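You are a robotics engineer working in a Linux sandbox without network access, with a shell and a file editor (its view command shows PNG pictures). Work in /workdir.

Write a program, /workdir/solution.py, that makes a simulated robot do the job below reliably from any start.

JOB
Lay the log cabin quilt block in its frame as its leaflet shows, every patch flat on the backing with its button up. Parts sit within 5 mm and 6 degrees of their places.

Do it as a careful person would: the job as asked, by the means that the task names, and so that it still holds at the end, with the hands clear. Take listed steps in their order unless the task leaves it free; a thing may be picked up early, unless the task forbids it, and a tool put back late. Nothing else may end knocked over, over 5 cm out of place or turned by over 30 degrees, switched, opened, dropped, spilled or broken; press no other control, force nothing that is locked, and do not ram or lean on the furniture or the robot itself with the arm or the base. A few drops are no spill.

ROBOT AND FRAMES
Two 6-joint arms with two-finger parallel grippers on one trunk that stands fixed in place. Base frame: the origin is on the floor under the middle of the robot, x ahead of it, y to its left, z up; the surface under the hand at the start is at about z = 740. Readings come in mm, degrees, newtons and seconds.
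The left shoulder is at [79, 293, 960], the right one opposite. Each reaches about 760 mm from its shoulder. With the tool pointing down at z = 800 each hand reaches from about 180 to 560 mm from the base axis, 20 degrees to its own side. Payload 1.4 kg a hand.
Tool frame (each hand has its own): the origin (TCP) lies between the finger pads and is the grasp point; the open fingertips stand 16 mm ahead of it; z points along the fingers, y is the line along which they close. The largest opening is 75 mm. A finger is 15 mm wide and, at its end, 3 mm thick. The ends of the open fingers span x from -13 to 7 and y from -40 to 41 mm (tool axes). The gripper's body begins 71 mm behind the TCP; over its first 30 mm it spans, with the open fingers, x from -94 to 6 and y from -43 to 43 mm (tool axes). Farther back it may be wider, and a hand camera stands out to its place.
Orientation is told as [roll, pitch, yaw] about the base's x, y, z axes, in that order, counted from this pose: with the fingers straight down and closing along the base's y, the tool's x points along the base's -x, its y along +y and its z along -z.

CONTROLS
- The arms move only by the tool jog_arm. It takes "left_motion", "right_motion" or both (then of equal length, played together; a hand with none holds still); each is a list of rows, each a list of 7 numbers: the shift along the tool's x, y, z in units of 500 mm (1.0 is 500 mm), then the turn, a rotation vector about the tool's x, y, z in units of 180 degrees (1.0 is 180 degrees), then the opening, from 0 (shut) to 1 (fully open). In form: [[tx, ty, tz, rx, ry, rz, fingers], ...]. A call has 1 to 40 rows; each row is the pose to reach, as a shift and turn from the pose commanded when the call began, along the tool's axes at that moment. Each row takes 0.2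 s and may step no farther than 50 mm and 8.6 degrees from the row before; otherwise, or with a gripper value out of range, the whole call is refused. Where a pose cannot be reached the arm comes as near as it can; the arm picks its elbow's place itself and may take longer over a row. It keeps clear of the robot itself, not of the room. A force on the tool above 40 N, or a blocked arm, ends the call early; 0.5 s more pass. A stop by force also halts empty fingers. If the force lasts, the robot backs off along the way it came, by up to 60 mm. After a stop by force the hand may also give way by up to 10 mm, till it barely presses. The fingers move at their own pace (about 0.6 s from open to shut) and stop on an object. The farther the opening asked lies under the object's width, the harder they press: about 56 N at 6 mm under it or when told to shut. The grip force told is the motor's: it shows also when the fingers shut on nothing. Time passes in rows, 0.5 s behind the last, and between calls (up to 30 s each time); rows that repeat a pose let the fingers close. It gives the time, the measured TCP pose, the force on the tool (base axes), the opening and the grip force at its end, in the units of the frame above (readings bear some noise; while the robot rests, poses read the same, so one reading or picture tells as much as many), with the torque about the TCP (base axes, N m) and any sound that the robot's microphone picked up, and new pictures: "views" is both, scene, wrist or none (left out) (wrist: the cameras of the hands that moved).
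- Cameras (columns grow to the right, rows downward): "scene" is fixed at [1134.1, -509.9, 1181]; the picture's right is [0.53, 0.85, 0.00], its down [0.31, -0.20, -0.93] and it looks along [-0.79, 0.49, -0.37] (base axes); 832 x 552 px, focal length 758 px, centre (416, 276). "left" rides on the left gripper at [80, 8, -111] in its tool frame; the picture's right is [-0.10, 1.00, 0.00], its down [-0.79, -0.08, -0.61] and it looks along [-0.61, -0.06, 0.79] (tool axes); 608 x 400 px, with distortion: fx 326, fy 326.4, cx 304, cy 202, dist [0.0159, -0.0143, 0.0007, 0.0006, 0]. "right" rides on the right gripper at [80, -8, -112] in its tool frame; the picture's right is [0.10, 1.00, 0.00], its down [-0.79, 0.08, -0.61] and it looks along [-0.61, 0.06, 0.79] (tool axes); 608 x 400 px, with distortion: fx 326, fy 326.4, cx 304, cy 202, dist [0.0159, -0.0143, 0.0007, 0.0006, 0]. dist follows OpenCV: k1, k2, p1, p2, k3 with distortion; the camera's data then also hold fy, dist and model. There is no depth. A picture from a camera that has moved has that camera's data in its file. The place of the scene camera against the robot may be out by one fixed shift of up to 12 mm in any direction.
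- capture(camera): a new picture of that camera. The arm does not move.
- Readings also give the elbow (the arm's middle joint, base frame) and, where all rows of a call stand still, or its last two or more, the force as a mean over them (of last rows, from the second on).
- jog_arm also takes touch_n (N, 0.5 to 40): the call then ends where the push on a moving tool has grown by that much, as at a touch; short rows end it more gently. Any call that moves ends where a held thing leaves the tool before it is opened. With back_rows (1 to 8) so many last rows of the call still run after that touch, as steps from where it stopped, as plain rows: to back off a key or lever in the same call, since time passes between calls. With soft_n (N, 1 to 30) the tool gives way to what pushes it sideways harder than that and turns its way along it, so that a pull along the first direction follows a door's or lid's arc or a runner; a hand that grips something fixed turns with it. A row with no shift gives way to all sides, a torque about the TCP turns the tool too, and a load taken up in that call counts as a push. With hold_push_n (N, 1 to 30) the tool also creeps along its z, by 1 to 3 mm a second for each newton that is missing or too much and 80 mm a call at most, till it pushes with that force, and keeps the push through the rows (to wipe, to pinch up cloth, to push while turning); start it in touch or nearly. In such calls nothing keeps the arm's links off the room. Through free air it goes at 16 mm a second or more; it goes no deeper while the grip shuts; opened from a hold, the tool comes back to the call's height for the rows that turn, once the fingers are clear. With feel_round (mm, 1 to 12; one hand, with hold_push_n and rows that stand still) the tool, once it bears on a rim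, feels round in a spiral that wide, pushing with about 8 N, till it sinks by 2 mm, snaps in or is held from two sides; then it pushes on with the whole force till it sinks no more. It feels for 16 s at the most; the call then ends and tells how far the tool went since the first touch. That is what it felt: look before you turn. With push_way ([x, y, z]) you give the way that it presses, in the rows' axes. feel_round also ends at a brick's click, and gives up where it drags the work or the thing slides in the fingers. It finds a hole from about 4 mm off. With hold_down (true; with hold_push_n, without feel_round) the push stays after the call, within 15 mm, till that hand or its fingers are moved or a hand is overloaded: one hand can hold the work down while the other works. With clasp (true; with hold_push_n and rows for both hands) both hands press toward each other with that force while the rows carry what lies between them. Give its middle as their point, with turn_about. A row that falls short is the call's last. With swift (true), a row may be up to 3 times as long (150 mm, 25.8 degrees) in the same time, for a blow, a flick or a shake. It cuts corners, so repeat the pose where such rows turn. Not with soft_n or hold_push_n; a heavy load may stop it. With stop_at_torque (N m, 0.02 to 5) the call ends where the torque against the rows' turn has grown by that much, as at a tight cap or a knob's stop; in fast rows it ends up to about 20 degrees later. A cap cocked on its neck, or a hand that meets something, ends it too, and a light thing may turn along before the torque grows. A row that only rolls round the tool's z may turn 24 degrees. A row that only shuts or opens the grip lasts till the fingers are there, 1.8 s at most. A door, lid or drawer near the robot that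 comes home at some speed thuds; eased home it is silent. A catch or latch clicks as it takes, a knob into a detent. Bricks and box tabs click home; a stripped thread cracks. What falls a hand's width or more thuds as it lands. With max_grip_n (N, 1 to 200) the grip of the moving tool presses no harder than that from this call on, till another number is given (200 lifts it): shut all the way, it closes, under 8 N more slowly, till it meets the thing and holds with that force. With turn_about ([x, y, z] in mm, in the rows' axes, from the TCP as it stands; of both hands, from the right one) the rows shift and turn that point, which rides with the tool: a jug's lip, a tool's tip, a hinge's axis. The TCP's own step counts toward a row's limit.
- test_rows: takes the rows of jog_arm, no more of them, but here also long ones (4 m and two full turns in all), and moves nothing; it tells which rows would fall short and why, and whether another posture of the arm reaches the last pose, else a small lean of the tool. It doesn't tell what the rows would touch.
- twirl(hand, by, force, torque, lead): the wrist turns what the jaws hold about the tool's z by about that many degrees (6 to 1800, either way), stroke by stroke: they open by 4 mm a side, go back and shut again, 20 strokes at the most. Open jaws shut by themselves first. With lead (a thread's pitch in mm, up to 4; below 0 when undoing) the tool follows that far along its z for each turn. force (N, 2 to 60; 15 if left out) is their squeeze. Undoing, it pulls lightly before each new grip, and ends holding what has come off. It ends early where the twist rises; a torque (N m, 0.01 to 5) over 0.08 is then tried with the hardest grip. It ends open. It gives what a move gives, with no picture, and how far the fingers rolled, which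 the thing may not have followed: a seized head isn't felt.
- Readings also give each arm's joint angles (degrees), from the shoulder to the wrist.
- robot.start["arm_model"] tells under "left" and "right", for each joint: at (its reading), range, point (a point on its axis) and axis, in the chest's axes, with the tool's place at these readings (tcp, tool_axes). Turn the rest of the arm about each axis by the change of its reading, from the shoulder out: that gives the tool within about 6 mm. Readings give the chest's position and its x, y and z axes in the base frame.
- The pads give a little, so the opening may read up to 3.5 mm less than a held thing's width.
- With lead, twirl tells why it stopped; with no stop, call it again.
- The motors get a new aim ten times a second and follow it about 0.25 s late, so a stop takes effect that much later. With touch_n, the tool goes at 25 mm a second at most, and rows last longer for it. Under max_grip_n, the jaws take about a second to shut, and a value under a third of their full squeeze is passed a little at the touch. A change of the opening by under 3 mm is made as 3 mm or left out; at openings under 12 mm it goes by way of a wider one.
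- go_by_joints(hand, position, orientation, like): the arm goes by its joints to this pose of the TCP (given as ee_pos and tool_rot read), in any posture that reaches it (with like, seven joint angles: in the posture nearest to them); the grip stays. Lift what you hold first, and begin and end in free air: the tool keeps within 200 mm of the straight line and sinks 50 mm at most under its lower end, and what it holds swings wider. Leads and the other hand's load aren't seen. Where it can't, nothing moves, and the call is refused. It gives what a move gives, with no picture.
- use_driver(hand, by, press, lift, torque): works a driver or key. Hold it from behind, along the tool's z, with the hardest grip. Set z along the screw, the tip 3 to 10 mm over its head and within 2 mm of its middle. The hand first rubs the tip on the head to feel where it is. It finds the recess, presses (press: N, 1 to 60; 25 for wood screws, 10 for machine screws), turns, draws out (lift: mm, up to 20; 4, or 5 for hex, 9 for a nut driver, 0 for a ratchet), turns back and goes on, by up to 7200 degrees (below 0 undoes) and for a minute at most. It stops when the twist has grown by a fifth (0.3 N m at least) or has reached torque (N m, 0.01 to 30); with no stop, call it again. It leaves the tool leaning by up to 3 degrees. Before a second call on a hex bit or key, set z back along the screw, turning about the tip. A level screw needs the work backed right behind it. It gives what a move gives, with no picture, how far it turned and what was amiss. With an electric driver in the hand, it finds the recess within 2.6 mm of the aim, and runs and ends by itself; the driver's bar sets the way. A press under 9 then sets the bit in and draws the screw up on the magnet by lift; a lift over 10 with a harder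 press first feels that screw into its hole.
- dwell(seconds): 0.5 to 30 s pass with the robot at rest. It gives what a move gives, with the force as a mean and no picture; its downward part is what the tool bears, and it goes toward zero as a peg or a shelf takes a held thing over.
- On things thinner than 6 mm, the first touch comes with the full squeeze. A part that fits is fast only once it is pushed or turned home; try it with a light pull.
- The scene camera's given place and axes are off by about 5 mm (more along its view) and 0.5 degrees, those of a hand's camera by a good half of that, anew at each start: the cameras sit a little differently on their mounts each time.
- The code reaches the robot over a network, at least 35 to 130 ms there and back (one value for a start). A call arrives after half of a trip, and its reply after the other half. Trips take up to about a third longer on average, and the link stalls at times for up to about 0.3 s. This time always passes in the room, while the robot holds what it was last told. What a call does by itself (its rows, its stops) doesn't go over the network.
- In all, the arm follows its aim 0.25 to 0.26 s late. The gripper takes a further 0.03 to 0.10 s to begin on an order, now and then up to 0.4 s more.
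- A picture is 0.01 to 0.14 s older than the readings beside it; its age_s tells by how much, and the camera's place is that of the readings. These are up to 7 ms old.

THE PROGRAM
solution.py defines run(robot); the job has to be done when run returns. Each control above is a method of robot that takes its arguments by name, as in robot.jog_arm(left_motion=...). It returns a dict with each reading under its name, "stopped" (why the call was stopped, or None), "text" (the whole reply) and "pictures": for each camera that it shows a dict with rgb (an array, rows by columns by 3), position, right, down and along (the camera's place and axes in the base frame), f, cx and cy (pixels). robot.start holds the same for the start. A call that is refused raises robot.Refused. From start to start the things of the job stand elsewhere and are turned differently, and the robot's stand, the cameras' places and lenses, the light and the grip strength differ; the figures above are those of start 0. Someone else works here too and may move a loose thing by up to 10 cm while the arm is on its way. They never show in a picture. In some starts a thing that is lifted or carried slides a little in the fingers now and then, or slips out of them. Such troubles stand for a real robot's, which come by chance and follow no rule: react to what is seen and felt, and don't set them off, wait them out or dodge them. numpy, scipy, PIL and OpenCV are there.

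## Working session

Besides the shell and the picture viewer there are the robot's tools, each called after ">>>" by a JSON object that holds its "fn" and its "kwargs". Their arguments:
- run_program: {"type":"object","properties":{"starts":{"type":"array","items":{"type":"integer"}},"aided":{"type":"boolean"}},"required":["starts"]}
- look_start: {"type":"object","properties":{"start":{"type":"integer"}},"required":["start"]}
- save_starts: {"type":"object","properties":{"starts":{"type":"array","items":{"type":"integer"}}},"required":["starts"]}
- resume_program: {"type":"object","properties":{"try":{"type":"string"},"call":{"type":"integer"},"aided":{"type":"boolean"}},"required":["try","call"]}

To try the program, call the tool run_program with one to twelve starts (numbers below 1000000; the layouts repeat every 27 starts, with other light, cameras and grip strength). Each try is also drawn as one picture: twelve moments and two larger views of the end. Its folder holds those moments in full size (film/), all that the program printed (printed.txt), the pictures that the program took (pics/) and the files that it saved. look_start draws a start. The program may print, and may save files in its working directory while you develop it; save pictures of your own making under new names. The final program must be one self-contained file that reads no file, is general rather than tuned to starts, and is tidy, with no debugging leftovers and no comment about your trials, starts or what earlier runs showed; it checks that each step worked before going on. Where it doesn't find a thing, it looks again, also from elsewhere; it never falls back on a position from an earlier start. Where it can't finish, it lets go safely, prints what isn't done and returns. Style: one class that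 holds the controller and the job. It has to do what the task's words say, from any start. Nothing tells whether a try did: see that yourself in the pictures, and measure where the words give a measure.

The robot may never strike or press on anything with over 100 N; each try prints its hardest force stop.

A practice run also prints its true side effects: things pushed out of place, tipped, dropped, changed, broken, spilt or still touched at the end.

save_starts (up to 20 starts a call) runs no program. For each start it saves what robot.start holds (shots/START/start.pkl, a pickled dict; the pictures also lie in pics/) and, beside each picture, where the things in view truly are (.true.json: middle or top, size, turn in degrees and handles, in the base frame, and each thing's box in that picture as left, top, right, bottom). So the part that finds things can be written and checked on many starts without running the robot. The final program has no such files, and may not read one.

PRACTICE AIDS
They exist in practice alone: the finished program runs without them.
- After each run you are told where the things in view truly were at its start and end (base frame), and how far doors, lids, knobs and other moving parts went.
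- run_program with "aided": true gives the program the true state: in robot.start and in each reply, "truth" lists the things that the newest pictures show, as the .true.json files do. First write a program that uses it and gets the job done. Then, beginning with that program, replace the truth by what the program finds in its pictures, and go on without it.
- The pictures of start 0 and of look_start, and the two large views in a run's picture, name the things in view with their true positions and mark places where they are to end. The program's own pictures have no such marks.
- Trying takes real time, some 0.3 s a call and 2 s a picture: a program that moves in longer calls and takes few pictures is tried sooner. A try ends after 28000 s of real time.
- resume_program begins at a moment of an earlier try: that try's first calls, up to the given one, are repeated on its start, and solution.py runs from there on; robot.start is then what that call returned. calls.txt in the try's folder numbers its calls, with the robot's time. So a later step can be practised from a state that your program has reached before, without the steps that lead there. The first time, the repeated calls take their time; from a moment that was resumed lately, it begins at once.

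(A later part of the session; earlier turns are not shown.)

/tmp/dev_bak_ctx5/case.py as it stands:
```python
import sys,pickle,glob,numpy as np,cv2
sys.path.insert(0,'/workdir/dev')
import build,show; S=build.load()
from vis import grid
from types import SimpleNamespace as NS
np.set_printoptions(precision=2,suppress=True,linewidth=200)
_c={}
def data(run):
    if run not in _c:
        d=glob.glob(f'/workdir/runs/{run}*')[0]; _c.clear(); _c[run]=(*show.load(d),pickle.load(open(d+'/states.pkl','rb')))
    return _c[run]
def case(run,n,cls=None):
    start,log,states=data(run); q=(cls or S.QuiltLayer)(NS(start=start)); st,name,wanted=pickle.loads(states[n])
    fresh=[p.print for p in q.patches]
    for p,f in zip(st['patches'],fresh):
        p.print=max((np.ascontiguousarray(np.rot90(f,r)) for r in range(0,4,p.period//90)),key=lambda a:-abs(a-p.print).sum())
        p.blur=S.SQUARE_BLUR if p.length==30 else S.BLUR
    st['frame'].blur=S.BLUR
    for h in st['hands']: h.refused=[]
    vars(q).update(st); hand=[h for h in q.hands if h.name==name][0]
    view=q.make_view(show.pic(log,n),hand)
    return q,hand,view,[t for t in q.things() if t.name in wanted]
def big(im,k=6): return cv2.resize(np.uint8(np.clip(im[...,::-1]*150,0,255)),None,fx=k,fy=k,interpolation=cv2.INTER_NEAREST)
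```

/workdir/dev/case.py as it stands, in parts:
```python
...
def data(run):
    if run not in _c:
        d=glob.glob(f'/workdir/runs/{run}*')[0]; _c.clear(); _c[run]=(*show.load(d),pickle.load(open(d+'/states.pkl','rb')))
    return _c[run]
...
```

```bash
cd /workdir && sed -n 300,440p dev/part1.py | cut -c1-200; cat dev/tr.sh; cat dev/debug.py | head -80
```

```text
    def edge_offsets(self, field, pixels, normals, radius):
        """How far along each normal the field falls most steeply, and how steeply."""
        steps = np.arange(-radius - 1, radius + 1.01, 0.25)
        profile = self.lookup(field, pixels[:, None] + steps[:, None] * normals[:, None])
        fall = -cv2.GaussianBlur(np.gradient(profile, 0.25, axis=1), (9, 1), 2)[:, 3:-3]
        best = fall.argmax(1)
        return steps[3:-3][best], fall.max(1) * (best > 0) * (best < fall.shape[1] - 1)

    def calibrate(self, hand, views):
        """Find the camera's colour cast from the table, and its true place on the gripper from the fingers."""
        ground = carry(planar(420, -70, TABLE), lattice(220, 220, 8))
        colours = [self.lookup(view.raw, self.project(view, ground))[self.sample(view, ground)[1] > 0]
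                   for view in views]
        white = np.median(np.vstack(colours), 0)
        hand.white = np.float32(white / white[1])
        fields = [-np.log(blur(view.raw.max(2).astype(np.float32), 0.8) + 10) for view in views]
        share, nudges = np.linspace(0.12, 0.88, 8)[:, None], [twist(step) for step in np.eye(6) * 0.01]
        spread, change = np.array([2, 2, 3, 0.25, 0.25, 0.25]), np.zeros(6)
        for radius in (22, 14, 8, 5, 3, 3, 3):
            mount, rows, misses = hand.mount @ twist(change), [], []
            for view, field in zip(views, fields):
                outline = self.finger_outline(view.opening)
                points = (outline[:, :-1, None] * (1 - share) + outline[:, 1:, None] * share).reshape(-1, 3)
                along = np.diff(self.project(view, outline, mount), axis=1) * np.array([-1, 1])[:, None, None]
                normals = np.repeat((along[..., ::-1] * (1, -1) / norm(along, axis=2, keepdims=True)), 8, 1)
                normals, pixels = normals.reshape(-1, 2), self.project(view, points, mount)
                miss, fall = self.edge_offsets(field, pixels, normals, radius)
                slopes = [((self.project(view, points, mount @ nudge) - pixels) * normals).sum(1) for nudge in nudges]
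                rows.append(np.column_stack(slopes)[fall > 0.08] / 0.01)
                misses.append(miss[fall > 0.08])
            rows, misses, step = np.vstack(rows), np.concatenate(misses), np.zeros(6)
            for _ in range(6):
                weighed = rows.T / np.hypot(1, (misses - rows @ step) / 0.7) / len(views)
                step = np.linalg.solve(weighed @ rows + np.diag(spread ** -2), weighed @ misses - change / spread ** 2)
            change += step
        hand.mount = hand.mount @ twist(change)

    # ---- Measuring poses

    @staticmethod
    def appearance(patch, eye, alone):
        """How the patch looks from eye, drawn in the plane of its top, and which of that drawing can be trusted."""
        margin = 14
        points = lattice(patch.length / 2 + margin, PITCH / 2 + margin)[..., :2]
        slant = (points - eye[:2]) / max(eye[2], 30)
        count = 3 + int(3 * min(norm(eye[:2]) / max(eye[2], 30), 3))
        layers = [np.minimum(*np.moveaxis((patch.half, WIDTH / 2) - abs(points + slant * depth), -1, 0))
                  for depth in (0, *np.linspace(1, THICK - 0.7, count))]
        solid = np.max(layers[1:], 0) - 0.15
        top = np.minimum(layers[0], solid)
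        button = np.max([radius - norm(points - slant * height, axis=2) for height, radius in BUTTON], 0)
        image = np.ones(points.shape[:2] + (3,))
        face = cv2.copyMakeBorder(patch.print, *[margin] * 4, cv2.BORDER_REPLICATE)
        for depth, colour in ((solid, patch.print.mean((0, 1)) * 0.7), (top, face),
                              (button, 0.85 * patch.print[15, patch.length // 2])):
            image += np.clip(depth + 0.5, 0, 1)[..., None] * (colour - image)
        if patch.length > PITCH:
            area = solid > -4 if alone else top > 1
        elif alone:
            area = (solid > -4) & ((top > 0) | (solid < 1.5))
        else:
            area = (top > 0) | ((top > -2.5) & (solid < top + 0.3))
        return np.float32(image), np.float32(area), np.float32(button < -1.5)

    @staticmethod
    def pattern(patch, image, seen, sigma):
        """What is compared of a patch. The squares show little print, so their hue counts, free of all shade."""
        if patch.length > PITCH:
            return contrast(image, seen, sigma)
        own, hue = (colour / (colour.sum(-1, keepdims=True) + 1e-3) - 1 / 3
                    for colour in (np.median(patch.print, (0, 1)), image))
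        likeness = (hue @ own - norm(np.cross(hue, own), axis=2)) / (own @ own)
        likeness = np.float32(np.clip(likeness, 0, 1.3))[..., None].repeat(3, 2)
        return (blur(likeness, sigma, seen) - blur(likeness, 4, seen)) * seen[..., None]

    def print_evidence(self, view, item, coarseness):
        """The slopes and misses that tell how the patch must move for its print to match the picture."""
        patch, eye = item.thing, carry(inv(item.pose), view.camera[:3, 3])
        model, area, plain = self.appearance(patch, eye, item.alone and patch.length == PITCH)
        points = lattice(area.shape[1] / 2, area.shape[0] / 2)
        image, seen = self.sample(view, carry(item.pose, points), item.free)
        seen *= area * plain
        inner = cv2.erode(seen, np.ones((3, 3), np.uint8)) > 0
        item.share, item.score = seen.sum() / (area * plain).sum(), 0.0
        if inner.sum() < 60:
            return np.zeros((0, 6)), np.zeros(0)
        sigma, pixel = 0.4 * coarseness + 0.3, norm(eye) / view.focal[0]
        found = self.pattern(patch, image, seen, sigma)
        wanted = self.pattern(patch, model, seen, np.hypot(sigma, 0.9 * pixel))
        agree, power = (found * wanted).sum(), (wanted ** 2).sum()
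        tint = norm(chroma(image[inner].mean(0)) - chroma(model[inner].mean(0)))
        doubt = tint - 0.2 if patch.length > PITCH else 0.7 - agree / power
        item.score = agree / np.sqrt(power * (found ** 2).sum() + 1e-9) - max(0, doubt)
        gain, rays = max(agree / power, 0.3), (points[inner] - eye)[:, None]
        down, right = (-gain * slope[inner] for slope in np.gradient(wanted, axis=(0, 1)))
        shifts = np.dstack([right, down, -(right * rays[..., 0] + down * rays[..., 1]) / rays[..., 2]])
        slopes = np.dstack([shifts, np.radians(np.cross(points[inner][:, None], shifts))])
        misses = (found - gain * wanted)[inner]
        size = (misses ** 2).mean(1, keepdims=True)
        weights = 1 / np.sqrt(15 * (size + 2 * size.mean()) / 3 + 1e-6)
        return (slopes * weights[..., None]).reshape(-1, 6), (misses * weights).ravel()

    def rim_evidence(self, view, item, coarseness):
        """The slopes and misses that tell how the frame must move for its rim to match the picture."""
        eye, points, outs, sides = carry(inv(item.pose), view.camera[:3, 3]), [], [], []
        for side in range(4):
            turn = planar(yaw=90 * side)
            for half, sign, foot in ((RIM_OUT, 1, -BACKING), (RIM_IN, -1, 0)):
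                wall_shows = sign * (eye @ turn[:3, 0] - half) > 0
                along = np.arange(6 - half, half - 5, 4.0)
                points += [carry(turn, (half, y, foot if wall_shows else RIM_TOP)) for y in along]
                outs += [sign * turn[:3, 0]] * len(along)
                sides += [side % 2] * len(along)
        points, outs, sides = np.array(points), np.array(outs), np.array(sides)
        pixels = self.project(view, carry(item.pose, points))
        flow = np.dstack([self.project(view, carry(item.pose, points + step)) - pixels for step in np.eye(3)])
        along = np.einsum("nij,nj->ni", flow, np.cross((0, 0, 1), outs))
        normals = along[:, ::-1] * (1, -1) / (norm(along, axis=1, keepdims=True) + 1e-9)
        normals *= np.sign(np.einsum("ni,nij,nj->n", normals, flow, outs))[:, None]
        radius = max(2.5, 3 * coarseness)
        ends = pixels[:, None] + np.array([-radius - 1, 0, radius + 1])[:, None] * normals[:, None]
        shown = self.lookup(item.free * np.uint8(255), ends).min(1) > 250
        # Hue alone tells the rim's outline from the shade on its walls; the plain colours then place it exactly.
        red, _, blue = np.moveaxis(view.rgb, -1, 0)
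        field = np.minimum((red - blue) / (red + blue + 0.05), 0.3) if coarseness > 1.5 else red - 1.25 * blue
        misses, fall = self.edge_offsets(field, pixels, normals, radius)
        used = shown & (fall > (0.02 if coarseness > 1.5 else 0.03))
        close = used & (abs(misses) < 2)
        item.share = min(1.0, min((close & (sides == side)).sum() for side in (0, 1)) / 24)
        item.score = close.sum() / max(shown.sum(), 1)
        shifts = np.einsum("ni,nij->nj", normals, flow)
        weights = used / np.hypot(1.5, misses * 2 / coarseness)
        return np.hstack([shifts, np.radians(np.cross(points, shifts))]) * weights[:, None], misses * weights

    def vagueness(self, view, item):
        """The least doubt about an item's pose, a column for each cause; that of its distance lies along the sight."""
        eye = carry(inv(item.pose), view.camera[:3, 3])
        vague = np.diag(item.thing.blur) * max(1, norm(eye) / (300 if item.thing is self.frame else 170)) ** 2
        vague[:3, 2] = vague[2, 2] * eye / norm(eye)
        return vague

#!/bin/bash
# usage: tr.sh RUN [grep-pattern] [from] [to]
cat /workdir/runs/$1*/trace.txt | awk -v a=${3:-0} -v b=${4:-99999} '($1+0>=a && $1+0<=b)' | grep -E "${2:-.}" | sed 's/look //; s/ [0-9.]*s$//; s/  */ /g; s/\[ /[/g' | cut -c1-${W:-170}
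import sys, pickle, time, traceback, inspect
np.set_printoptions(precision=1, suppress=True, linewidth=200)


class Tap:
    def __init__(s, robot):
        s.r, s.start, s.Refused, s.log, s.clock = robot, robot.start, robot.Refused, [], 0

    def __getattr__(s, name):
        def call(**kw):
            reply = getattr(s.r, name)(**kw)
            s.clock = reply.get("clock", s.clock)
            keep = {k: v for k, v in reply.items() if k != "text" or reply.get("stopped") or "out of reach" in v}
            keep["pictures"] = {c: {**p, "rgb": cv2.imencode(".png", p["rgb"])[1]} for c, p in reply.get("pictures", {}).items()}
            s.log.append((name, kw, keep))
            return reply
        return call


class Debug(QuiltLayer):
    out, states = [], {}

    def say(s, *a):
        s.out.append(f"{len(s.robot.log)} " + " ".join(str(x) for x in a))

    def observe(s, view, wanted=()):
        s.states[len(s.robot.log)] = pickle.dumps(({k: v for k, v in vars(s).items() if k in ("hands", "patches", "frame", "leaflet")}, view.hand.name, [w.name for w in wanted]))
        t = time.time(); seen = super().observe(view, wanted); h = view.hand; tool = view.camera @ inv(h.mount)
        line = f"look {h.name[0]} {tool[:3, 3].round().astype(int)} e{h.error} op{view.opening} " + ",".join(x.name[:2] for x in seen)
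        if h.load:
            rel = untwist(inv(h.load.cell) @ inv(s.frame.pose) @ tool @ h.grip @ planar(yaw=h.load.period * round((heading(s.frame.pose @ h.load.cell) - heading(tool @ h.grip)) / h.load.period)))
            c = h.load.cell[:3, :3]; line += f" held{h.grip[:3, 3]} " + (f"cell{np.r_[c @ rel[:3], rel[3:]]}" if norm(rel[:2]) < 40 else "")
        for w in wanted if len(wanted) < 3 else ():
            if w.pose is not None and not h.load:
                line += f" {w.name}@{(inv(tool) @ w.pose)[:3, 3]}" if w is not s.frame else f" frame{w.pose[:2, 3]} {heading(w.pose):.1f}"
        s.say(line, f"{time.time() - t:.1f}s")
        return seen

    def block(s):
        s.say("block", " ".join(f"{p.name[:2]}{np.r_[(p.in_frame - p.cell)[:2, 3], wrap(heading(p.in_frame) - heading(p.cell), p.period)]}" for p in s.patches if p.in_frame is not None), [p.name for p in s.patches if not s.lies_flat(p, p.pose)] or "")

    def lay(s, hand, patch, *a):
        s.say("LAY", patch.name, hand.name, f"tilt {np.degrees(np.arccos(min(1, -a[0][2, 2]))):.0f} yaw {heading(a[0]):.0f}")
        super().lay(hand, patch, *a)

    def inspect(s):
        super().inspect(); s.block()

    def set_aside(s, patch, *a):
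        s.say("ASIDE", patch.name); super().set_aside(patch, *a)

    def plan_place(s):
        p = super().plan_place(); s.say("PLACE", *((p[:2, 3], heading(p)) if p is not None else ("[none]",))); return p

    def survey(s):
        super().survey(); s.say("MAP", [(t.name[:2], *t.pose[:2, 3].round().astype(int).tolist(), round(heading(t.pose))) for t in s.things()])

    def recover(s):
        s.say("RECOVER"); super().recover()

    def step(s):
        try:
            return super().step()
        except Exception:
            s.say("FAIL", traceback.format_exc().strip().split("\n")[-1], [f.name for f in traceback.extract_tb(sys.exc_info()[2])][2:]); raise

    def press(s, hand, poses):
        s.say("PRESS", len(poses)); return super().press(hand, poses)


def run(robot):
    tap = Tap(robot); q = Debug(tap); t = time.time()
    try:
        q.do_job()
    except Exception:
        q.say(traceback.format_exc()); print(traceback.format_exc()[-600:])
    finally:
        open("trace.txt", "w").write("\n".join(q.out) + "\n")
        pickle.dump((robot.start, tap.log), open("log.pkl", "wb"))
        pickle.dump(q.states, open("states.pkl", "wb"))
```

```bash
cd /workdir/dev && ./tr.sh 033_start2013 '.' | cut -c1-220 | tail -170
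```

```text
130 r [346 -256 862] e[2.7 -0.3 2. ] op75.0 re,te,fr frame[358.6 -262.4] 5.9
130 block re[0.4 -0.8 -0.9] 
130 LAY yellow patch right tilt 0 yaw 60
132 r [356 -49 822] e[-1.5 -0.2 2.2] op24.4 ye,bl,cr yellow patch@[-9.4 7.5 69.3]
134 r [352 -38 788] e[-2.2 -0.3 2.4] op24.4 ye,cr yellow patch@[-0.6 -0.7 35.5]
138 r [349 -41 822] e[-2. -0.5 2.4] op12.3 ye,bl,cr held[-0.3 -0.6 17. ] 
140 r [354 -232 827] e[2. -0.8 2.2] op12.3 ye,re,te,fr held[-0.2 -0.7 17.1] cell[-1.7 -1.5 48.8 -0.5 -0.1 0.6]
142 r [355 -228 798] e[1.8 -0.9 2.1] op12.3 ye,re,te,fr held[-0. -0.9 17.2] cell[0.1 0.6 19.1 -0.1 -0.1 -0.7]
144 r [353 -224 797] e[1.8 -0.9 2.1] op12.3 ye,re,te,fr held[-0.1 -0.8 17.4] cell[-1.5 5.9 18.7 -0. 0.4 0.2]
144 PRESS 3
146 r [354 -231 780] e[2.7 -0.7 2.1] op12.3 ye,re,fr held[-2.5 0.1 17.4] cell[-0.8 2. 1.9 0.1 -0.1 -0.3]
150 r [346 -252 862] e[3.1 -0.5 2. ] op75.0 re,ye,te,fr frame[358.6 -263.8] 5.7
150 block re[0.5 -0.6 -1.3] ye[-0.5 0.7 -3.1] 
150 ASIDE white patch
152 r [236 164 821] e[-2.4 -1.2 2. ] op24.2 wh,bl white patch@[30.8 -24.7 81.9]
153 FAIL RuntimeError: the right arm fell short (out of reach) ['set_aside', 'set_aside', 'pick', 'approach', 'lower', 'jog']
153 RECOVER
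155 r [333 -259 869] e[3. -0.6 1.9] op74.6 re,ye,te,fr frame[360. -264.4] 5.8
155 block re[0.3 -0.5 -1. ] ye[-0.9 0.7 -3.6] 
155 ASIDE white patch
157 r [232 168 825] e[-2.6 -1.6 2.4] op24.2 wh,bl,cr white patch@[42.9 -16. 79.6]
158 FAIL RuntimeError: the right arm fell short (out of reach) ['set_aside', 'set_aside', 'pick', 'approach', 'lower', 'jog']
158 RECOVER
160 r [343 -259 863] e[2.8 -0.6 2.1] op75.0 re,ye,te,fr frame[358.4 -264.4] 5.7
160 block re[0.4 -0.5 -0.8] ye[-0.5 0.8 -2.3] 
160 ASIDE white patch
163 l [228 169 821] e[1.5 0.2 -0.9] op22.8 wh,bl,cr white patch@[32.3 -25.9 74.3]
165 l [179 160 784] e[1.5 0.2 -0.9] op22.8 white patch@[-6.8 -3.8 30.7]
169 l [233 156 828] e[1.6 0.3 -1.1] op12.3 wh,bl,cr held[-4.6 -0.8 17.8] 
171 l [229 121 821] e[1.2 0.2 -1.2] op12.3 wh,bl held[-4.7 -0.7 17.6] 
175 l [229 120 825] e[1.3 0.3 -1.3] op23.3 wh,bl white patch@[-9.3 5. 70.9]
178 r [344 -255 858] e[3.1 -0.5 2. ] op75.0 re,ye,te,fr frame[358.4 -262.5] 5.9
178 block re[0.5 -0.5 -1.2] ye[-0.5 0.7 -2.5] 
178 LAY white patch right tilt 5 yaw -170
180 r [229 122 821] e[-2.2 -1.5 2.8] op23.9 wh,bl white patch@[9.3 3.4 68.7]
182 r [223 135 790] e[-2.5 -1.9 2.9] op23.9 wh,bl white patch@[-2.5 -1.6 36.7]
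186 r [223 131 828] e[-2.3 -1.8 3. ] op12.3 wh,bl held[-1.4 -0.6 18.5] 
188 r [390 -242 828] e[2.5 -1.2 2.5] op12.3 wh,re,ye,fr held[-1.4 -1. 18. ] cell[-0.4 4.4 48.7 -1.2 -0.1 -1.6]
190 r [391 -247 796] e[2. -1.1 2.4] op12.3 wh,re,ye,fr held[-1.4 -0.9 18. ] cell[0.2 -1.1 16.8 -0.3 -0.2 -0.3]
192 r [392 -244 797] e[2. -1.1 2.4] op12.3 wh,re,ye,fr held[-1.4 -1. 17.9] cell[1.6 1.3 17.6 0.5 -0.2 -0.4]
192 PRESS 3
194 r [391 -244 782] e[2.8 -1. 2.4] op12.3 wh,re,ye,fr held[-1.4 -1. 17.7] cell[0.1 2.6 2.6 -0.6 0.2 -0.9]
198 r [346 -255 856] e[2.7 -0.4 2. ] op75.0 re,ye,wh,te,fr frame[358.3 -263. ] 6.0
198 block re[0.6 -0.5 -1.2] ye[-0.1 0.7 -2.4] wh[1.2 2.8 0.1] 
198 LAY teal patch right tilt 5 yaw -10
200 r [285 -114 821] e[0.5 -0.6 2.1] op24.1 wh,te,bl,fr teal patch@[-3.5 4.2 67.7]
202 r [278 -112 786] e[0.1 -0.7 2.2] op24.1 te teal patch@[-2. -3. 33.2]
206 r [277 -112 825] e[-0.1 -0.9 2.2] op12.3 te,wh,bl,fr held[-0.5 -0.8 18.3] 
208 r [365 -291 823] e[0.8 -0.4 2.2] op12.3 te,re,ye,wh,fr held[-0.6 -0.9 18.6] cell[-15. 0.8 42.8 0.6 -0.1 0.2]
210 r [377 -294 797] e[0.8 -0.5 2.1] op12.3 te,re,ye,wh,fr held[-0.6 -0.9 18.5] cell[-4. -3.7 17.4 0.5 0. 0.1]
210 PRESS 3
212 r [379 -289 780] e[1.8 -0.6 2.1] op12.3 te,re,ye,wh,fr held[-0.7 -0.9 18.6] cell[-2.2 0.5 0.3 0.2 -0.4 0.2]
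216 r [347 -251 860] e[2.5 -0.2 2. ] op74.9 re,ye,wh,te,fr frame[358.3 -261.9] 6.0
216 block re[0.4 0.1 -0.4] ye[-0.2 0.6 -2.7] wh[1.1 2.7 0.1] te[-2.6 0.6 -0.1] 
216 LAY blue patch right tilt 10 yaw -120
218 r [230 40 825] e[-0.6 -1.2 1.7] op24.1 bl,cr blue patch@[25.2 3.2 76.7]
220 r [192 38 790] e[-0.3 -1.4 2. ] op24.1 cr blue patch@[-7.3 -1.7 36.4]
224 r [232 38 832] e[-0.5 -1.4 2.2] op12.3 bl,cr held[-2.7 -1. 18.6] 
226 r [322 -262 825] e[1.7 -0.9 1.7] op12.3 bl,ye,wh,fr held[-2.8 -1. 18.7] cell[-8.2 7.5 44.7 -1. -1.4 0.5]
228 r [321 -268 798] e[1.9 -0.6 1.9] op12.3 bl,ye,wh,te,fr held[-2.8 -0.9 18.8] cell[-10.3 1.8 18.2 0.5 -1.1 -0.5]
230 r [322 -269 797] e[2. -0.5 2. ] op12.3 bl,ye,wh,te,fr held[-2.8 -1. 18.7] cell[-9.4 0.9 17.3 0. -1.2 0.2]
230 PRESS 3
232 r [329 -268 782] e[2.7 -0.4 2.1] op12.3 bl,ye,wh,te,fr held[-2.8 -1. 18.7] cell[-3.7 -0.4 1.7 -0.2 -0.9 -0.2]
236 r [347 -255 859] e[2.6 -0. 2. ] op74.5 re,ye,wh,te,bl,fr frame[358.3 -261.9] 6.0
236 block re[0.4 0.1 -0.5] ye[-0. 0.6 -2.6] wh[1.1 2.6 0.1] te[-2.6 0.6 -0.1] bl[-4.2 -1.4 -0.3] 
236 LAY pink patch right tilt 0 yaw 70
238 r [405 13 822] e[-0.5 -1.1 2.4] op24.1 pi pink patch@[8.3 5.6 69.3]
240 r [404 22 788] e[-0.9 -1.4 2.5] op24.1 pi pink patch@[-0.3 0.3 35.1]
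244 r [399 20 824] e[-0.9 -1.4 2.5] op12.3 pi held[0.3 -1. 18.1] 
247 r [347 -199 823] e[0.8 -1.1 2.4] op12.3 pi,re,ye,wh,bl,fr held[0.2 -0.9 18.2] cell[-2.5 3.3 43.3 5.7 0.1 -0. ]
249 r [347 -198 797] e[0.5 -1.1 2.2] op12.3 pi,re,ye,wh,bl,fr held[0.2 -0.9 18.2] cell[-2.6 4.3 17.3 7.4 0. -0.4]
249 PRESS 3
251 r [348 -201 779] e[0.9 -0.9 2.2] op12.6 pi,re,ye,wh,bl,fr held[-0. -0.9 18.2] cell[-3.3 0.7 -0. 2.1 0.2 0.9]
255 r [341 -252 862] e[2.6 -0.2 2. ] op74.8 re,ye,wh,te,bl,pi,fr frame[358.1 -263.5] 5.7
255 block re[0.1 -1.6 -0.9] ye[0.1 -1.5 -2.3] wh[1.5 -2.4 -1.6] te[-3.1 -1.7 -1.8] bl[-4.3 -1.6 -0.7] pi[-2.5 -1.8 -1.6] 
255 LAY cream patch right tilt 5 yaw 50
257 r [288 -11 821] e[-0.8 -1.1 2.5] op24.2 cr,gr cream patch@[-5.6 7.6 67.3]
259 r [292 -4 789] e[-0.4 -1.4 2.6] op24.2 cr,gr cream patch@[-3.6 -0.9 35.9]
263 r [289 -9 826] e[-0.3 -1.5 2.5] op12.3 cr,gr,fr held[-2.6 -1. 18.3] 
265 r [403 -233 823] e[1. -1.1 2.3] op12.3 cr,re,ye,wh,te,bl,pi,fr held[-2.7 -1. 18.6] cell[-13. 8.1 43.2 -7.7 -0.1 -0.8]
267 r [418 -242 796] e[0.4 -1.2 2.3] op12.3 cr,re,ye,wh,te,bl,pi,fr held[-2.7 -0.9 18.6] cell[0. -3.5 15.8 -7. -0. -0.5]
267 PRESS 3
269 r [416 -240 781] e[1.6 -0.9 2.2] op12.3 cr,re,ye,wh,te,bl,pi,fr held[-2.7 -1. 18.4] cell[-0.2 -2.2 1.3 -0.4 -1.3 -0.8]
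273 r [343 -253 859] e[1.9 -0.2 2.1] op74.6 re,ye,wh,te,bl,pi,cr,fr frame[358.1 -262.2] 6.0
273 block re[-4.7 -1.7 0.2] ye[-4.7 -1.6 -0. ] wh[-4.7 -1.8 0.2] te[-5.3 -2.1 -0.1] bl[-4.5 -1.5 -0.5] pi[-5.5 -2. -0.5] cr[-3. -0.9 0.5] 
273 LAY green patch right tilt 0 yaw 60
275 r [346 71 823] e[-1.4 -1.2 2.6] op23.7 gr green patch@[5.5 0.2 70. ]
277 r [342 73 789] e[-1.6 -1.5 2.7] op23.7 gr green patch@[1. 0.3 36.1]
281 r [337 71 826] e[-1.6 -1.5 2.7] op12.5 gr held[-0.3 -1. 18.1] 
283 r [373 -319 823] e[2.5 -0.8 2.6] op12.3 gr,re,bl,pi,fr held[-0.3 -1. 18.1] cell[-9.9 1.6 44.1 -5.3 0.3 -0.1]
285 r [378 -322 792] e[0.9 -0.4 2.6] op12.3 gr,te,bl,fr held[-0.3 -1. 18.1] cell[-5.8 -2.4 13. -5.5 0.1 -0.1]
287 r [376 -323 794] e[1. -0.2 2.5] op12.3 gr,te,bl,fr held[-0.3 -1. 18.1] cell[-6.8 -3.2 15.3 -5.8 0.2 -0.1]
287 PRESS 3
289 r [377 -321 779] e[1.4 -0.3 2.4] op12.3 gr,te,bl,fr held[-0.3 -1. 18. ] cell[-6.7 -1.9 -0. -0.7 0. -0.5]
293 r [349 -251 861] e[2.2 0. 2.1] op75.0 re,ye,wh,te,bl,pi,cr,gr,fr frame[357.9 -261.9] 5.8
293 block re[-4.5 0. -0.3] ye[-4.5 0.3 -0.7] wh[-4.4 0.4 -0. ] te[-5.2 0.7 -0.2] bl[-4.5 0.7 -0.1] pi[-5.3 0.2 -0.8] cr[-3. 0.5 0.1] gr[-7.6 1.2 -0.3] 
293 LAY purple patch right tilt 20 yaw 150
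295 r [614 -304 821] e[-1.7 -1.1 2.4] op24.1 pu purple patch@[10.2 -5.8 69.1]
297 r [622 -310 786] e[-1.8 -1.4 2.4] op24.1 pu purple patch@[6. -1. 32.9]
301 r [608 -311 822] e[-1.8 -1.4 2.4] op12.3 pu held[3.8 -1. 18.9] 
303 r [287 -272 825] e[0. -0.7 1.3] op12.3 pu,wh,te,bl,pi,cr,gr,fr held[3.8 -0.9 18.8] cell[-14.4 2.9 44.4 6.1 -1.2 -1.2]
305 r [288 -273 797] e[-0.4 -0.6 1.2] op12.3 pu,wh,te,bl,cr,gr,fr held[3.8 -0.9 18.7] cell[-13. 2.4 17.1 6.9 -0.8 0.1]
305 PRESS 3
307 r [291 -274 789] e[0.9 -0.7 1.3] op12.3 pu,wh,te,bl,pi,cr,gr,fr held[3.9 -0.9 18.7] cell[-10.1 2. 9.4 3.8 0. -0.4]
307 PRESS 3
309 r [292 -274 789] e[1.2 -0.6 1.2] op13.0 pu,wh,te,bl,pi,cr,gr,fr held[4.2 -0.9 18.3] cell[-8.6 2. 9.3 4. 0. -0.6]
312 r [288 -278 820] e[-0.4 -0.6 1.2] op13.0 pu,wh,te,bl,pi,cr,gr,fr held[4.3 -1. 18.1] cell[-13.5 -1.1 40. 6.6 -0.4 0.4]
314 r [288 -278 796] e[-0.7 -0.6 1.1] op13.0 pu,wh,te,bl,pi,cr,gr,fr held[4.3 -1. 18.1] cell[-13.5 -0.6 16.7 7.1 -0.6 -0.1]
314 PRESS 3
316 r [290 -277 789] e[2. -0.8 0.9] op13.0 pu,te,bl,gr,fr held[4.4 -0.9 18.1] cell[-9.8 -0.2 9.6 4.1 0.1 -1.7]
316 PRESS 3
318 r [292 -276 788] e[2.5 -0.7 0.8] op13.0 pu,te,bl,gr,fr held[2.6 -1. 19.7] cell[-6.3 2.8 8.5 6.5 -2.8 -1.1]
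321 r [286 -281 818] e[-0.7 -0.7 1.1] op13.0 pu,wh,te,pi,cr,gr,fr held[4.4 -0.9 18.4] cell[-16.3 -4.2 38.4 6.9 2.2 -0.3]
323 r [290 -281 796] e[-1.1 -0.8 1. ] op13.0 pu,te,bl,gr,fr held[4.7 -0.9 18.1] cell[-11.6 -2.6 16.9 6.7 -0.4 -0.2]
323 PRESS 3
325 r [293 -278 788] e[0.9 -0.8 0.8] op13.0 pu,te,bl,gr,fr held[4.3 -0.8 18.7] cell[-7. 0.9 8.6 4.7 -0.8 -1.3]
325 PRESS 3
326 FAIL RuntimeError: the right arm fell short (stopped in row 4 (right hand): the force on the tool passed its limit at 43 N (the readings are from after the stop); the
326 RECOVER
328 r [610 -307 828] e[0.9 -0.8 0.8] op13.0 pu held[5. -1. 18.] 
334 r [342 -254 863] e[2.3 -0.5 1.7] op74.8 re,ye,wh,te,bl,pi,cr,gr,fr frame[360.5 -261.9] 6.0
334 block re[-4.6 0.1 -0.3] ye[-4.4 -0. 0.5] wh[-4.5 0.4 -0.1] te[-5.4 0.8 -0.3] bl[-4.7 0.9 -0.3] pi[-3.9 0.3 -0.9] cr[-3. 0.5 0.1] gr[-7.9 1.1 -0.4] 
334 ASIDE purple patch
336 r [623 -306 823] e[-1.8 -1.3 2.5] op23.9 pu purple patch@[14.2 0.5 70.2]
338 r [641 -303 791] e[-2.1 -1.5 2.5] op23.9 pu purple patch@[17.8 -1.4 33.3]
342 r [627 -301 823] e[-2.1 -1.5 2.5] op13.0 pu held[9.5 -0.8 16.2] 
344 r [495 -242 820] e[-2.1 -1.5 2.5] op13.0 pu held[9.5 -0.9 16.3] 
348 r [498 -240 824] e[-0.6 -1.4 1.9] op23.0 pu purple patch@[24.1 1.8 67.5]
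350 r [350 -252 861] e[2.2 -0.2 1.9] op75.0 re,ye,wh,te,bl,pi,cr,gr,fr frame[358.9 -262.7] 5.6
350 block re[-4.5 0.1 -0.3] ye[-4.5 0.3 -0.5] wh[-4.4 0.5 0. ] te[-5.2 0.8 -0.2] bl[-4.5 0.8 -0.1] pi[-3.9 0.2 -0.8] cr[-3. 0.6 0.1] gr[-7.6 1.2 -0.3] 
350 LAY purple patch right tilt 0 yaw 30
352 r [509 -230 820] e[0.1 -1. 2.4] op23.7 wh,te,cr,gr,pu,fr purple patch@[1.4 -3.8 67.2]
354 r [508 -230 789] e[0.4 -1.2 2.5] op23.7 wh,te,cr,gr,pu,fr purple patch@[-1.4 -4.3 36.2]
358 r [509 -230 821] e[0.2 -1.2 2.3] op12.3 pu,wh,te,cr,gr,fr held[0.6 -1.1 18. ] 
360 r [299 -261 818] e[0.8 -0.8 2.1] op12.3 pu,re,ye,wh,bl,pi,cr,fr held[0.6 -1.1 18. ] cell[-4.8 12.7 39.1 5.9 -0.2 0.4]
362 r [299 -274 794] e[0.7 -0.7 2.1] op12.3 pu,re,ye,wh,bl,pi,cr,fr held[0.6 -1.1 18.1] cell[-6.2 -0.8 14.5 5.9 -0.1 0.7]
362 PRESS 3
364 r [300 -273 789] e[2.3 -0.8 2.3] op12.7 pu,wh,bl,pi,cr,fr held[0.6 -1. 17.9] cell[-6.6 -0.9 9.6 3. -0.3 0.8]
364 PRESS 3
366 r [300 -273 789] e[2.8 -0.7 2.4] op13.0 pu,ye,wh,bl,pi,cr,fr held[0.5 -1.1 17.9] cell[-6.6 -0.4 10.1 1.6 -0.2 0.7]
369 r [301 -273 817] e[1.5 -0.7 2.3] op13.0 pu,re,ye,wh,bl,pi,cr,fr held[0.5 -1.1 17.9] cell[-4.5 -0.7 38. 5.8 0.2 0.6]
371 r [299 -272 792] e[0.6 -0.5 2.2] op13.0 pu,re,ye,wh,bl,pi,cr,fr held[0.5 -1.1 17.9] cell[-5.7 0.3 13.2 6. -0. 0.7]
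371 PRESS 3
373 r [302 -272 789] e[2.2 -0.6 2.3] op13.0 pu,ye,wh,bl,pi,cr,fr held[0.6 -1.1 17.9] cell[-4.5 0.4 9.7 2.2 -0.4 0.6]
373 PRESS 3
375 r [302 -272 789] e[2.6 -0.5 2.3] op13.0 pu,ye,wh,bl,pi,cr,fr held[0.4 -1.1 17.9] cell[-4.1 0.7 9.9 1.9 -0.3 0.5]
378 r [303 -274 818] e[1.5 -0.6 2.3] op12.9 pu,re,ye,wh,pi,cr,fr held[0.4 -1.1 17.9] cell[-3.1 -1.5 39.2 5.6 0.1 0.7]
380 r [300 -272 792] e[0.7 -0.5 2.1] op12.9 pu,re,ye,wh,bl,pi,cr,fr held[0.4 -1. 17.9] cell[-5.9 0.1 13.5 5.9 0.2 0.8]
380 PRESS 3
382 r [303 -273 788] e[2.2 -0.5 2.3] op12.9 pu,ye,wh,bl,pi,cr,fr held[0.5 -1.1 17.9] cell[-3.8 -0.2 9.3 3.1 -0.4 0.7]
382 PRESS 3
384 r [304 -273 789] e[2.8 -0.4 2.4] op13.0 pu,ye,wh,bl,pi,cr,fr held[0.4 -1.1 17.9] cell[-3.5 0.1 9.7 2.6 -0.3 0.2]
385 FAIL RuntimeError: the purple patch does not go into its place ['lay', 'lay']
385 RECOVER
387 r [509 -232 823] e[1.7 -0.9 2. ] op12.9 pu,te,cr,gr,fr held[0.4 -1.1 17.9] 
392 r [352 -245 856] e[1.9 0. 2.1] op74.9 re,ye,wh,te,bl,pi,cr,gr,fr frame[358.3 -260.3] 5.9
392 block re[-4. 0. -0.] ye[-4.2 0.3 0.1] wh[-4. 0.5 0.4] te[-3.8 0.7 0. ] bl[-3.4 0.5 0.5] pi[-3.7 0.3 -0.7] cr[-2.8 0.6 -0.2] gr[-2.8 1. -0.1] 
392 LAY purple patch right tilt 0 yaw 30
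394 r [511 -229 823] e[0.5 -1. 2.5] op24.3 te,cr,gr,pu,fr purple patch@[0. -4.5 70.5]
396 r [511 -230 788] e[0.1 -1.3 2.5] op24.3 cr,gr,pu,fr purple patch@[-1.9 -4.7 34.7]
400 r [510 -232 819] e[-0. -1.2 2.4] op12.3 pu,te,cr,gr,fr held[0.6 -1.2 17.9] 
402 r [303 -261 819] e[1.2 -0.9 2.1] op12.3 pu,re,ye,wh,pi,cr,fr held[0.6 -1.1 18. ] cell[-1. 11.8 40.2 5.9 -0.1 0.6]
404 r [303 -273 793] e[0.8 -0.6 2.2] op12.3 pu,re,ye,wh,bl,pi,cr,fr held[0.5 -1.1 18. ] cell[-3.3 -0.4 14.3 6. -0.4 0.6]
404 PRESS 3
406 r [303 -273 789] e[2.3 -0.6 2.3] op12.7 pu,ye,wh,bl,pi,cr,fr held[0.6 -1. 18. ] cell[-3.1 -0.5 9.7 2.2 -0.4 0.8]
406 PRESS 3
408 r [309 -272 779] e[1.9 -0.7 2.3] op13.0 pu,wh,bl,pi,cr,fr held[0.4 -1.1 17.8] cell[-3.5 -0.4 0.4 -0.8 -0.2 0. ]
412 r [361 -254 858] e[2. -0.1 2.1] op75.0 re,ye,wh,te,bl,pi,cr,gr,pu,fr frame[361.4 -259.7] 6.8
412 block re[2.4 0.3 -0.1] ye[2.5 0.6 -0.1] wh[2.4 0.5 0.1] te[1.7 0.2 -0.3] bl[2.7 1. -0.5] pi[1.9 0.5 -0.5] cr[1.4 -0. 0.1] gr[1.4 0.6 -0.2] pu[1.4 -0.3 -0.2] 
412 RECOVER
```

```bash
cd /workdir/dev && cat t_cmd.py; python t_cmd.py 033_start2013 303 304 305 306 307 308 309 314 315 316 317 318 323 324 325 326 361 362 363 364 365 366 371 372 373 380 381 382 404 405 406 407 408
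```

```text
from case import *
run=sys.argv[1]; start,log,states=data(run)
for n in map(int,sys.argv[2:]):
    st,name,w=pickle.loads(states[n]); h=[h for h in st['hands'] if h.name==name][0]
    print(n,'read-cmd',(h.reading-h.command)[:3,3],'rot',S.untwist(h.reading@np.linalg.inv(h.command))[3:],'cmd',h.command[:3,3],'frame',st['frame'].pose[:2,3],'J',log[n-1][2][name+'_joint angles'])
303 read-cmd [-1.76 -0.79 -1.59] rot [ 0.43  0.24 -0.63] cmd [ 288.76 -271.11  826.79] frame [ 357.86 -261.89] J [2.0, 1.8, 0.0, 139.6, 33.7, 70.2, -61.3]Traceback (most recent call last):
  File "/workdir/dev/t_cmd.py", line 4, in <module>
    st,name,w=pickle.loads(states[n]); h=[h for h in st['hands'] if h.name==name][0]
                           ~~~~~~^^^
KeyError: 304
```

```bash
cd /workdir
cd dev && cat case.py; cat > t_rows.py <<'E'
from case import *
run=sys.argv[1]; start,log,states=data(run); name=sys.argv[2]
for n in range(int(sys.argv[3]),int(sys.argv[4])+1):
    c,kw,r=log[n-1]
    rows=kw.get(name+'_motion')
    if rows is None: continue
    s=''
    if n in states:
        st,_,w=pickle.loads(states[n]); h=[h for h in st['hands'] if h.name==name][0]
        s=f"r-c {(h.reading-h.command)[:3,3]}"
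    print(n,len(rows),'pos',np.array(r[name+'_ee_pos']),'F',np.array(r[name+'_wrist_force']),'J',np.array(r[name+'_joint angles'])[[0,1,3,4,5,6]],s)
E
python t_rows.py 033_start2013 right 303 326; python t_rows.py 033_start2013 right 360 384;  python t_rows.py 033_start2013 right 402 409
```

```text
import sys,pickle,glob,numpy as np,cv2
sys.path.insert(0,'/workdir/dev')
import build,show; S=build.load()
from vis import grid
from types import SimpleNamespace as NS
np.set_printoptions(precision=2,suppress=True,linewidth=200)
_c={}
def data(run):
    if run not in _c:
        d=glob.glob(f'/workdir/runs/{run}*')[0]; _c.clear(); _c[run]=(*show.load(d),pickle.load(open(d+'/states.pkl','rb')))
    return _c[run]
def case(run,n,cls=None):
    start,log,states=data(run); q=(cls or S.QuiltLayer)(NS(start=start)); st,name,wanted=pickle.loads(states[n])
    fresh=[p.print for p in q.patches]
    for p,f in zip(st['patches'],fresh):
        p.print=max((np.ascontiguousarray(np.rot90(f,r)) for r in range(0,4,p.period//90)),key=lambda a:-abs(a-p.print).sum())
        p.blur=S.SQUARE_BLUR if p.length==30 else S.BLUR
    st['frame'].blur=S.BLUR; st['frame'].half=st['frame'].half_width=S.RIM_OUT
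    for p in st['patches']: p.half_width=S.WIDTH/2
    for h in st["hands"]: h.refused=[]; h.drift=getattr(h,"drift",np.zeros(3))
    vars(q).update(st); hand=[h for h in q.hands if h.name==name][0]
    view=q.make_view(show.pic(log,n),hand)
    return q,hand,view,[t for t in q.things() if t.name in wanted]
def big(im,k=6): return cv2.resize(np.uint8(np.clip(im[...,::-1]*150,0,255)),None,fx=k,fy=k,interpolation=cv2.INTER_NEAREST)
303 1 pos [ 287.  -271.9  825.2] F [ 1.8  0.  -0.9] J [  2.    1.8 139.6  33.7  70.2 -61.3] r-c [-1.76 -0.79 -1.59]
304 23 pos [ 288.5 -273.1  798. ] F [-0.8 -0.7 -2. ] J [  2.1   8.  140.9  27.6  70.5 -62.7] 
305 1 pos [ 288.5 -273.2  798.1] F [ 0.  -0.7 -0.5] J [  2.1   8.  140.9  27.6  70.5 -62.7] r-c [-3.94  0.69 -2.4 ]
306 23 pos [ 290.6 -273.8  789.5] F [-4.4 -2.  27.5] J [  1.6   6.8 145.3  20.2  70.2 -62.4] 
307 1 pos [ 290.7 -273.7  789.5] F [-4.5 -1.9 27.8] J [  1.6   6.8 145.3  20.1  70.2 -62.4] r-c [-11.71   0.98  16.13]
308 14 pos [ 291.8 -274.3  788.6] F [-4.8 -6.  28.9] J [ -0.7   6.7 146.1  18.8  67.1 -62.6] 
309 1 pos [ 292.  -274.2  788.7] F [-5.7 -5.8 29.3] J [ -0.7   6.7 146.1  18.8  67.1 -62.7] r-c [-11.75   0.94  16.52]
310 4 pos [ 291.7 -275.   790.6] F [-1.1  0.8  5.1] J [ -1.1   6.1 146.3  18.9  66.9 -62.5] 
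311 8 pos [ 288.5 -278.3  820.7] F [-1.5  0.3 -0.3] J [ -1.9   2.2 140.9  31.8  66.7 -64.3] 
312 1 pos [ 288.5 -278.3  820.7] F [-0.2 -0.2 -0.3] J [ -1.9   2.2 140.9  31.8  66.7 -64.3] r-c [-3.88 -0.48 -2.29]
313 23 pos [ 288.3 -277.8  797.7] F [ 0.6  0.3 -1.5] J [ -1.8   6.9 142.8  25.6  66.7 -63.8] 
314 1 pos [ 288.3 -277.8  797.7] F [ 0.1  0.5 -1.7] J [ -1.8   6.9 142.8  25.6  66.7 -63.8] r-c [-4.28  0.42 -2.81]
315 23 pos [ 290.2 -277.   788.2] F [-6.2 -1.6 30.9] J [ -2.    6.6 146.7  18.2  66.3 -62.3] 
316 1 pos [ 290.4 -276.8  788.2] F [-6.2 -2.4 30.3] J [ -2.    6.6 146.7  18.1  66.3 -62.3] r-c [-14.09   0.18  14.96]
317 14 pos [ 291.9 -276.5  787.1] F [-6.3 -7.3 30.7] J [ -4.4   7.6 146.6  17.9  62.7 -63.6] 
318 1 pos [ 292.1 -276.4  787.1] F [-7.  -6.9 30.7] J [ -4.4   7.6 146.6  17.8  62.7 -63.5] r-c [-12.96   0.41  16.48]
319 5 pos [ 293.3 -276.2  790.2] F [ 2.3 -1.7  4.5] J [ -4.5   6.9 146.4  18.3  62.5 -63.4] 
320 8 pos [ 286.1 -281.4  820. ] F [ 1.1  0.1 -0.5] J [ -4.3   0.  143.8  29.2  64.6 -65.1] 
321 1 pos [ 286.1 -281.4  820. ] F [ 0.6  0.2 -0.8] J [ -4.3   0.  143.8  29.2  64.6 -65.1] r-c [-3.7   0.86 -2.54]
322 23 pos [ 289.7 -281.3  798.6] F [ 0.   0.1 -1.1] J [ -6.    5.9 144.6  23.8  61.8 -66.8] 
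323 1 pos [ 289.7 -281.3  798.6] F [ 0.2 -0.4 -0.8] J [ -6.    5.9 144.6  23.8  61.8 -66.8] r-c [-3.12 -0.56 -2.72]
324 24 pos [ 293.2 -277.8  788.9] F [-4.8 -7.  33.1] J [ -6.5   6.4 148.2  16.   60.1 -64.9] 
325 1 pos [ 293.1 -277.7  788.7] F [-6.1 -3.9 30.6] J [ -6.5   6.5 148.2  16.   60.  -64.9] r-c [-13.13   1.53  14.9 ]
326 14 pos [ 288.3 -276.   791.5] F [-2.1  1.3  4.6] J [ -6.5   5.2 148.8  16.8  59.9 -63.7] 
360 1 pos [ 299.2 -260.7  816.7] F [ 0.8  0.4 -0.1] J [  0.8  13.8 129.6  39.3  89.8  53.7] r-c [ 2.74  0.35 -4.71]
361 23 pos [ 299.2 -274.   792. ] F [-1.1 -0.2  0.1] J [ -1.7  17.9 131.4  33.5  90.4  51. ] 
362 1 pos [ 299.2 -274.   792. ] F [-0.8 -0.6 -1.5] J [ -1.7  17.9 131.4  33.5  90.4  51. ] r-c [ 2.43 -0.31 -4.84]
363 21 pos [ 299.5 -273.4  785.9] F [ 0.9 -2.2 22.5] J [ -1.7  16.7 134.8  28.3  90.1  50.6] 
364 1 pos [ 299.6 -273.3  785.9] F [ 0.5 -1.8 21.5] J [ -1.7  16.7 134.8  28.3  90.1  50.6] r-c [-6.86 -1.25 15.62]
365 14 pos [ 299.7 -273.2  785.9] F [-1.3 -6.2 25.1] J [ -2.1  16.5 135.1  27.6  89.2  49.1] 
366 1 pos [ 299.6 -273.1  785.9] F [-0.7 -4.6 25.1] J [ -2.1  16.5 135.1  27.7  89.2  49.1] r-c [-9.53 -2.16 17.37]
367 4 pos [ 299.3 -273.   787.3] F [0.3 0.2 9. ] J [ -2.2  16.2 135.1  28.   89.   48.9] 
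368 8 pos [ 301.1 -273.1  814.2] F [-1.3  0.6  0.2] J [ -1.4  15.2 128.5  39.6  90.2  49.8] 
369 1 pos [ 301.1 -273.1  814.2] F [-1.1 -0.3 -0.4] J [ -1.4  15.2 128.5  39.6  90.2  49.8] r-c [ 2.28 -0.65 -3.93]
370 23 pos [ 299.3 -272.   790.2] F [ 0.9 -0.3 -0.9] J [ -1.2  19.2 130.4  34.1  90.2  50.1] 
371 1 pos [ 299.4 -272.   790.2] F [ 0.2 -0.1 -1.1] J [ -1.2  19.2 130.4  34.   90.2  50.1] r-c [ 2.41  0.61 -5.28]
372 22 pos [ 301.8 -272.   785.9] F [-0.6 -0.4 21.5] J [ -1.7  17.3 134.1  28.5  89.4  49.4] 
373 1 pos [ 301.8 -272.   785.9] F [ 0.2 -0.4 20.5] J [ -1.7  17.3 134.1  28.5  89.4  49.4] r-c [-6.32 -0.39 16.05]
374 14 pos [ 302.2 -272.1  785.5] F [-1.3 -3.4 20.6] J [ -2.   17.9 133.5  28.8  88.6  47.9] 
375 1 pos [ 302.3 -272.   785.6] F [-1.5 -3.  22.8] J [ -2.   17.9 133.5  28.8  88.6  47.9] r-c [-9.27 -0.58 17.32]
376 4 pos [ 301.7 -272.3  787.1] F [1.  0.3 7.6] J [ -2.2  17.7 133.4  29.3  88.5  47.7] 
377 8 pos [ 302.9 -273.5  815.3] F [-0.3  0.3  0.6] J [ -1.7  16.2 127.2  40.5  89.6  47.9] 
378 1 pos [ 302.9 -273.5  815.3] F [-0.2 -1.   0.3] J [ -1.7  16.2 127.2  40.5  89.6  47.9] r-c [ 3.7  -0.3  -2.82]
379 23 pos [ 299.8 -272.4  790.4] F [ 0.4 -0.3 -0.5] J [ -1.4  20.  129.5  34.9  89.8  48.2] 
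380 1 pos [ 299.7 -272.4  790.4] F [ 0.3 -0.8 -0.3] J [ -1.4  20.  129.5  34.9  89.8  48.2] r-c [ 2.31  0.56 -4.92]
381 22 pos [ 303.  -272.6  785.2] F [ 0.4 -0.7 18.9] J [ -1.8  19.1 131.9  30.4  89.   47.6] 
382 1 pos [ 303.  -272.6  785.2] F [ 1.2 -1.  19.1] J [ -1.8  19.1 131.9  30.4  89.   47.6] r-c [-7.73 -0.48 15.47]
383 14 pos [ 303.5 -272.6  785. ] F [-1.  -2.9 20.9] J [ -2.1  19.2 131.9  30.1  88.4  46.3] 
384 1 pos [ 303.5 -272.6  785. ] F [ 0.  -3.3 21.8] J [ -2.1  19.2 131.9  30.1  88.4  46.3] r-c [-10.24  -0.74  16.82]
402 1 pos [ 303.  -260.9  817.3] F [0.8 0.3 0.3] J [  0.6  14.7 128.3  40.   89.5  53.1] r-c [ 3.5   0.37 -4.24]
403 23 pos [ 302.6 -273.3  791.4] F [-0.5  0.1 -0.5] J [ -1.8  19.1 130.2  34.   89.9  50.6] 
404 1 pos [ 302.6 -273.3  791.4] F [-0.8  0.5 -0.6] J [ -1.8  19.1 130.2  34.   89.9  50.6] r-c [ 2.82 -0.25 -5.03]
405 20 pos [ 303.2 -272.7  786.1] F [ 0.  -1.3 20.7] J [ -1.9  16.7 134.6  27.7  89.6  50.4] 
406 1 pos [ 303.2 -272.7  786.1] F [ 0.1 -0.8 19.6] J [ -1.9  16.7 134.6  27.7  89.6  50.4] r-c [-3.74 -0.67 16.15]
407 14 pos [ 309.3 -271.7  777.5] F [-0.3 -2.7 15.2] J [ -2.   18.3 135.3  23.8  88.8  49.7] 
408 1 pos [ 309.3 -271.7  777.4] F [-0.4 -3.3 16.1] J [ -2.   18.3 135.3  23.8  88.8  49.7] r-c [-0.22 -0.61  9.01]
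409 4 pos [ 312.1 -269.2  777.6] F [-0.8 -1.8 14.8] J [ -1.5  18.1 135.4  23.1  88.8  50.3] 
```

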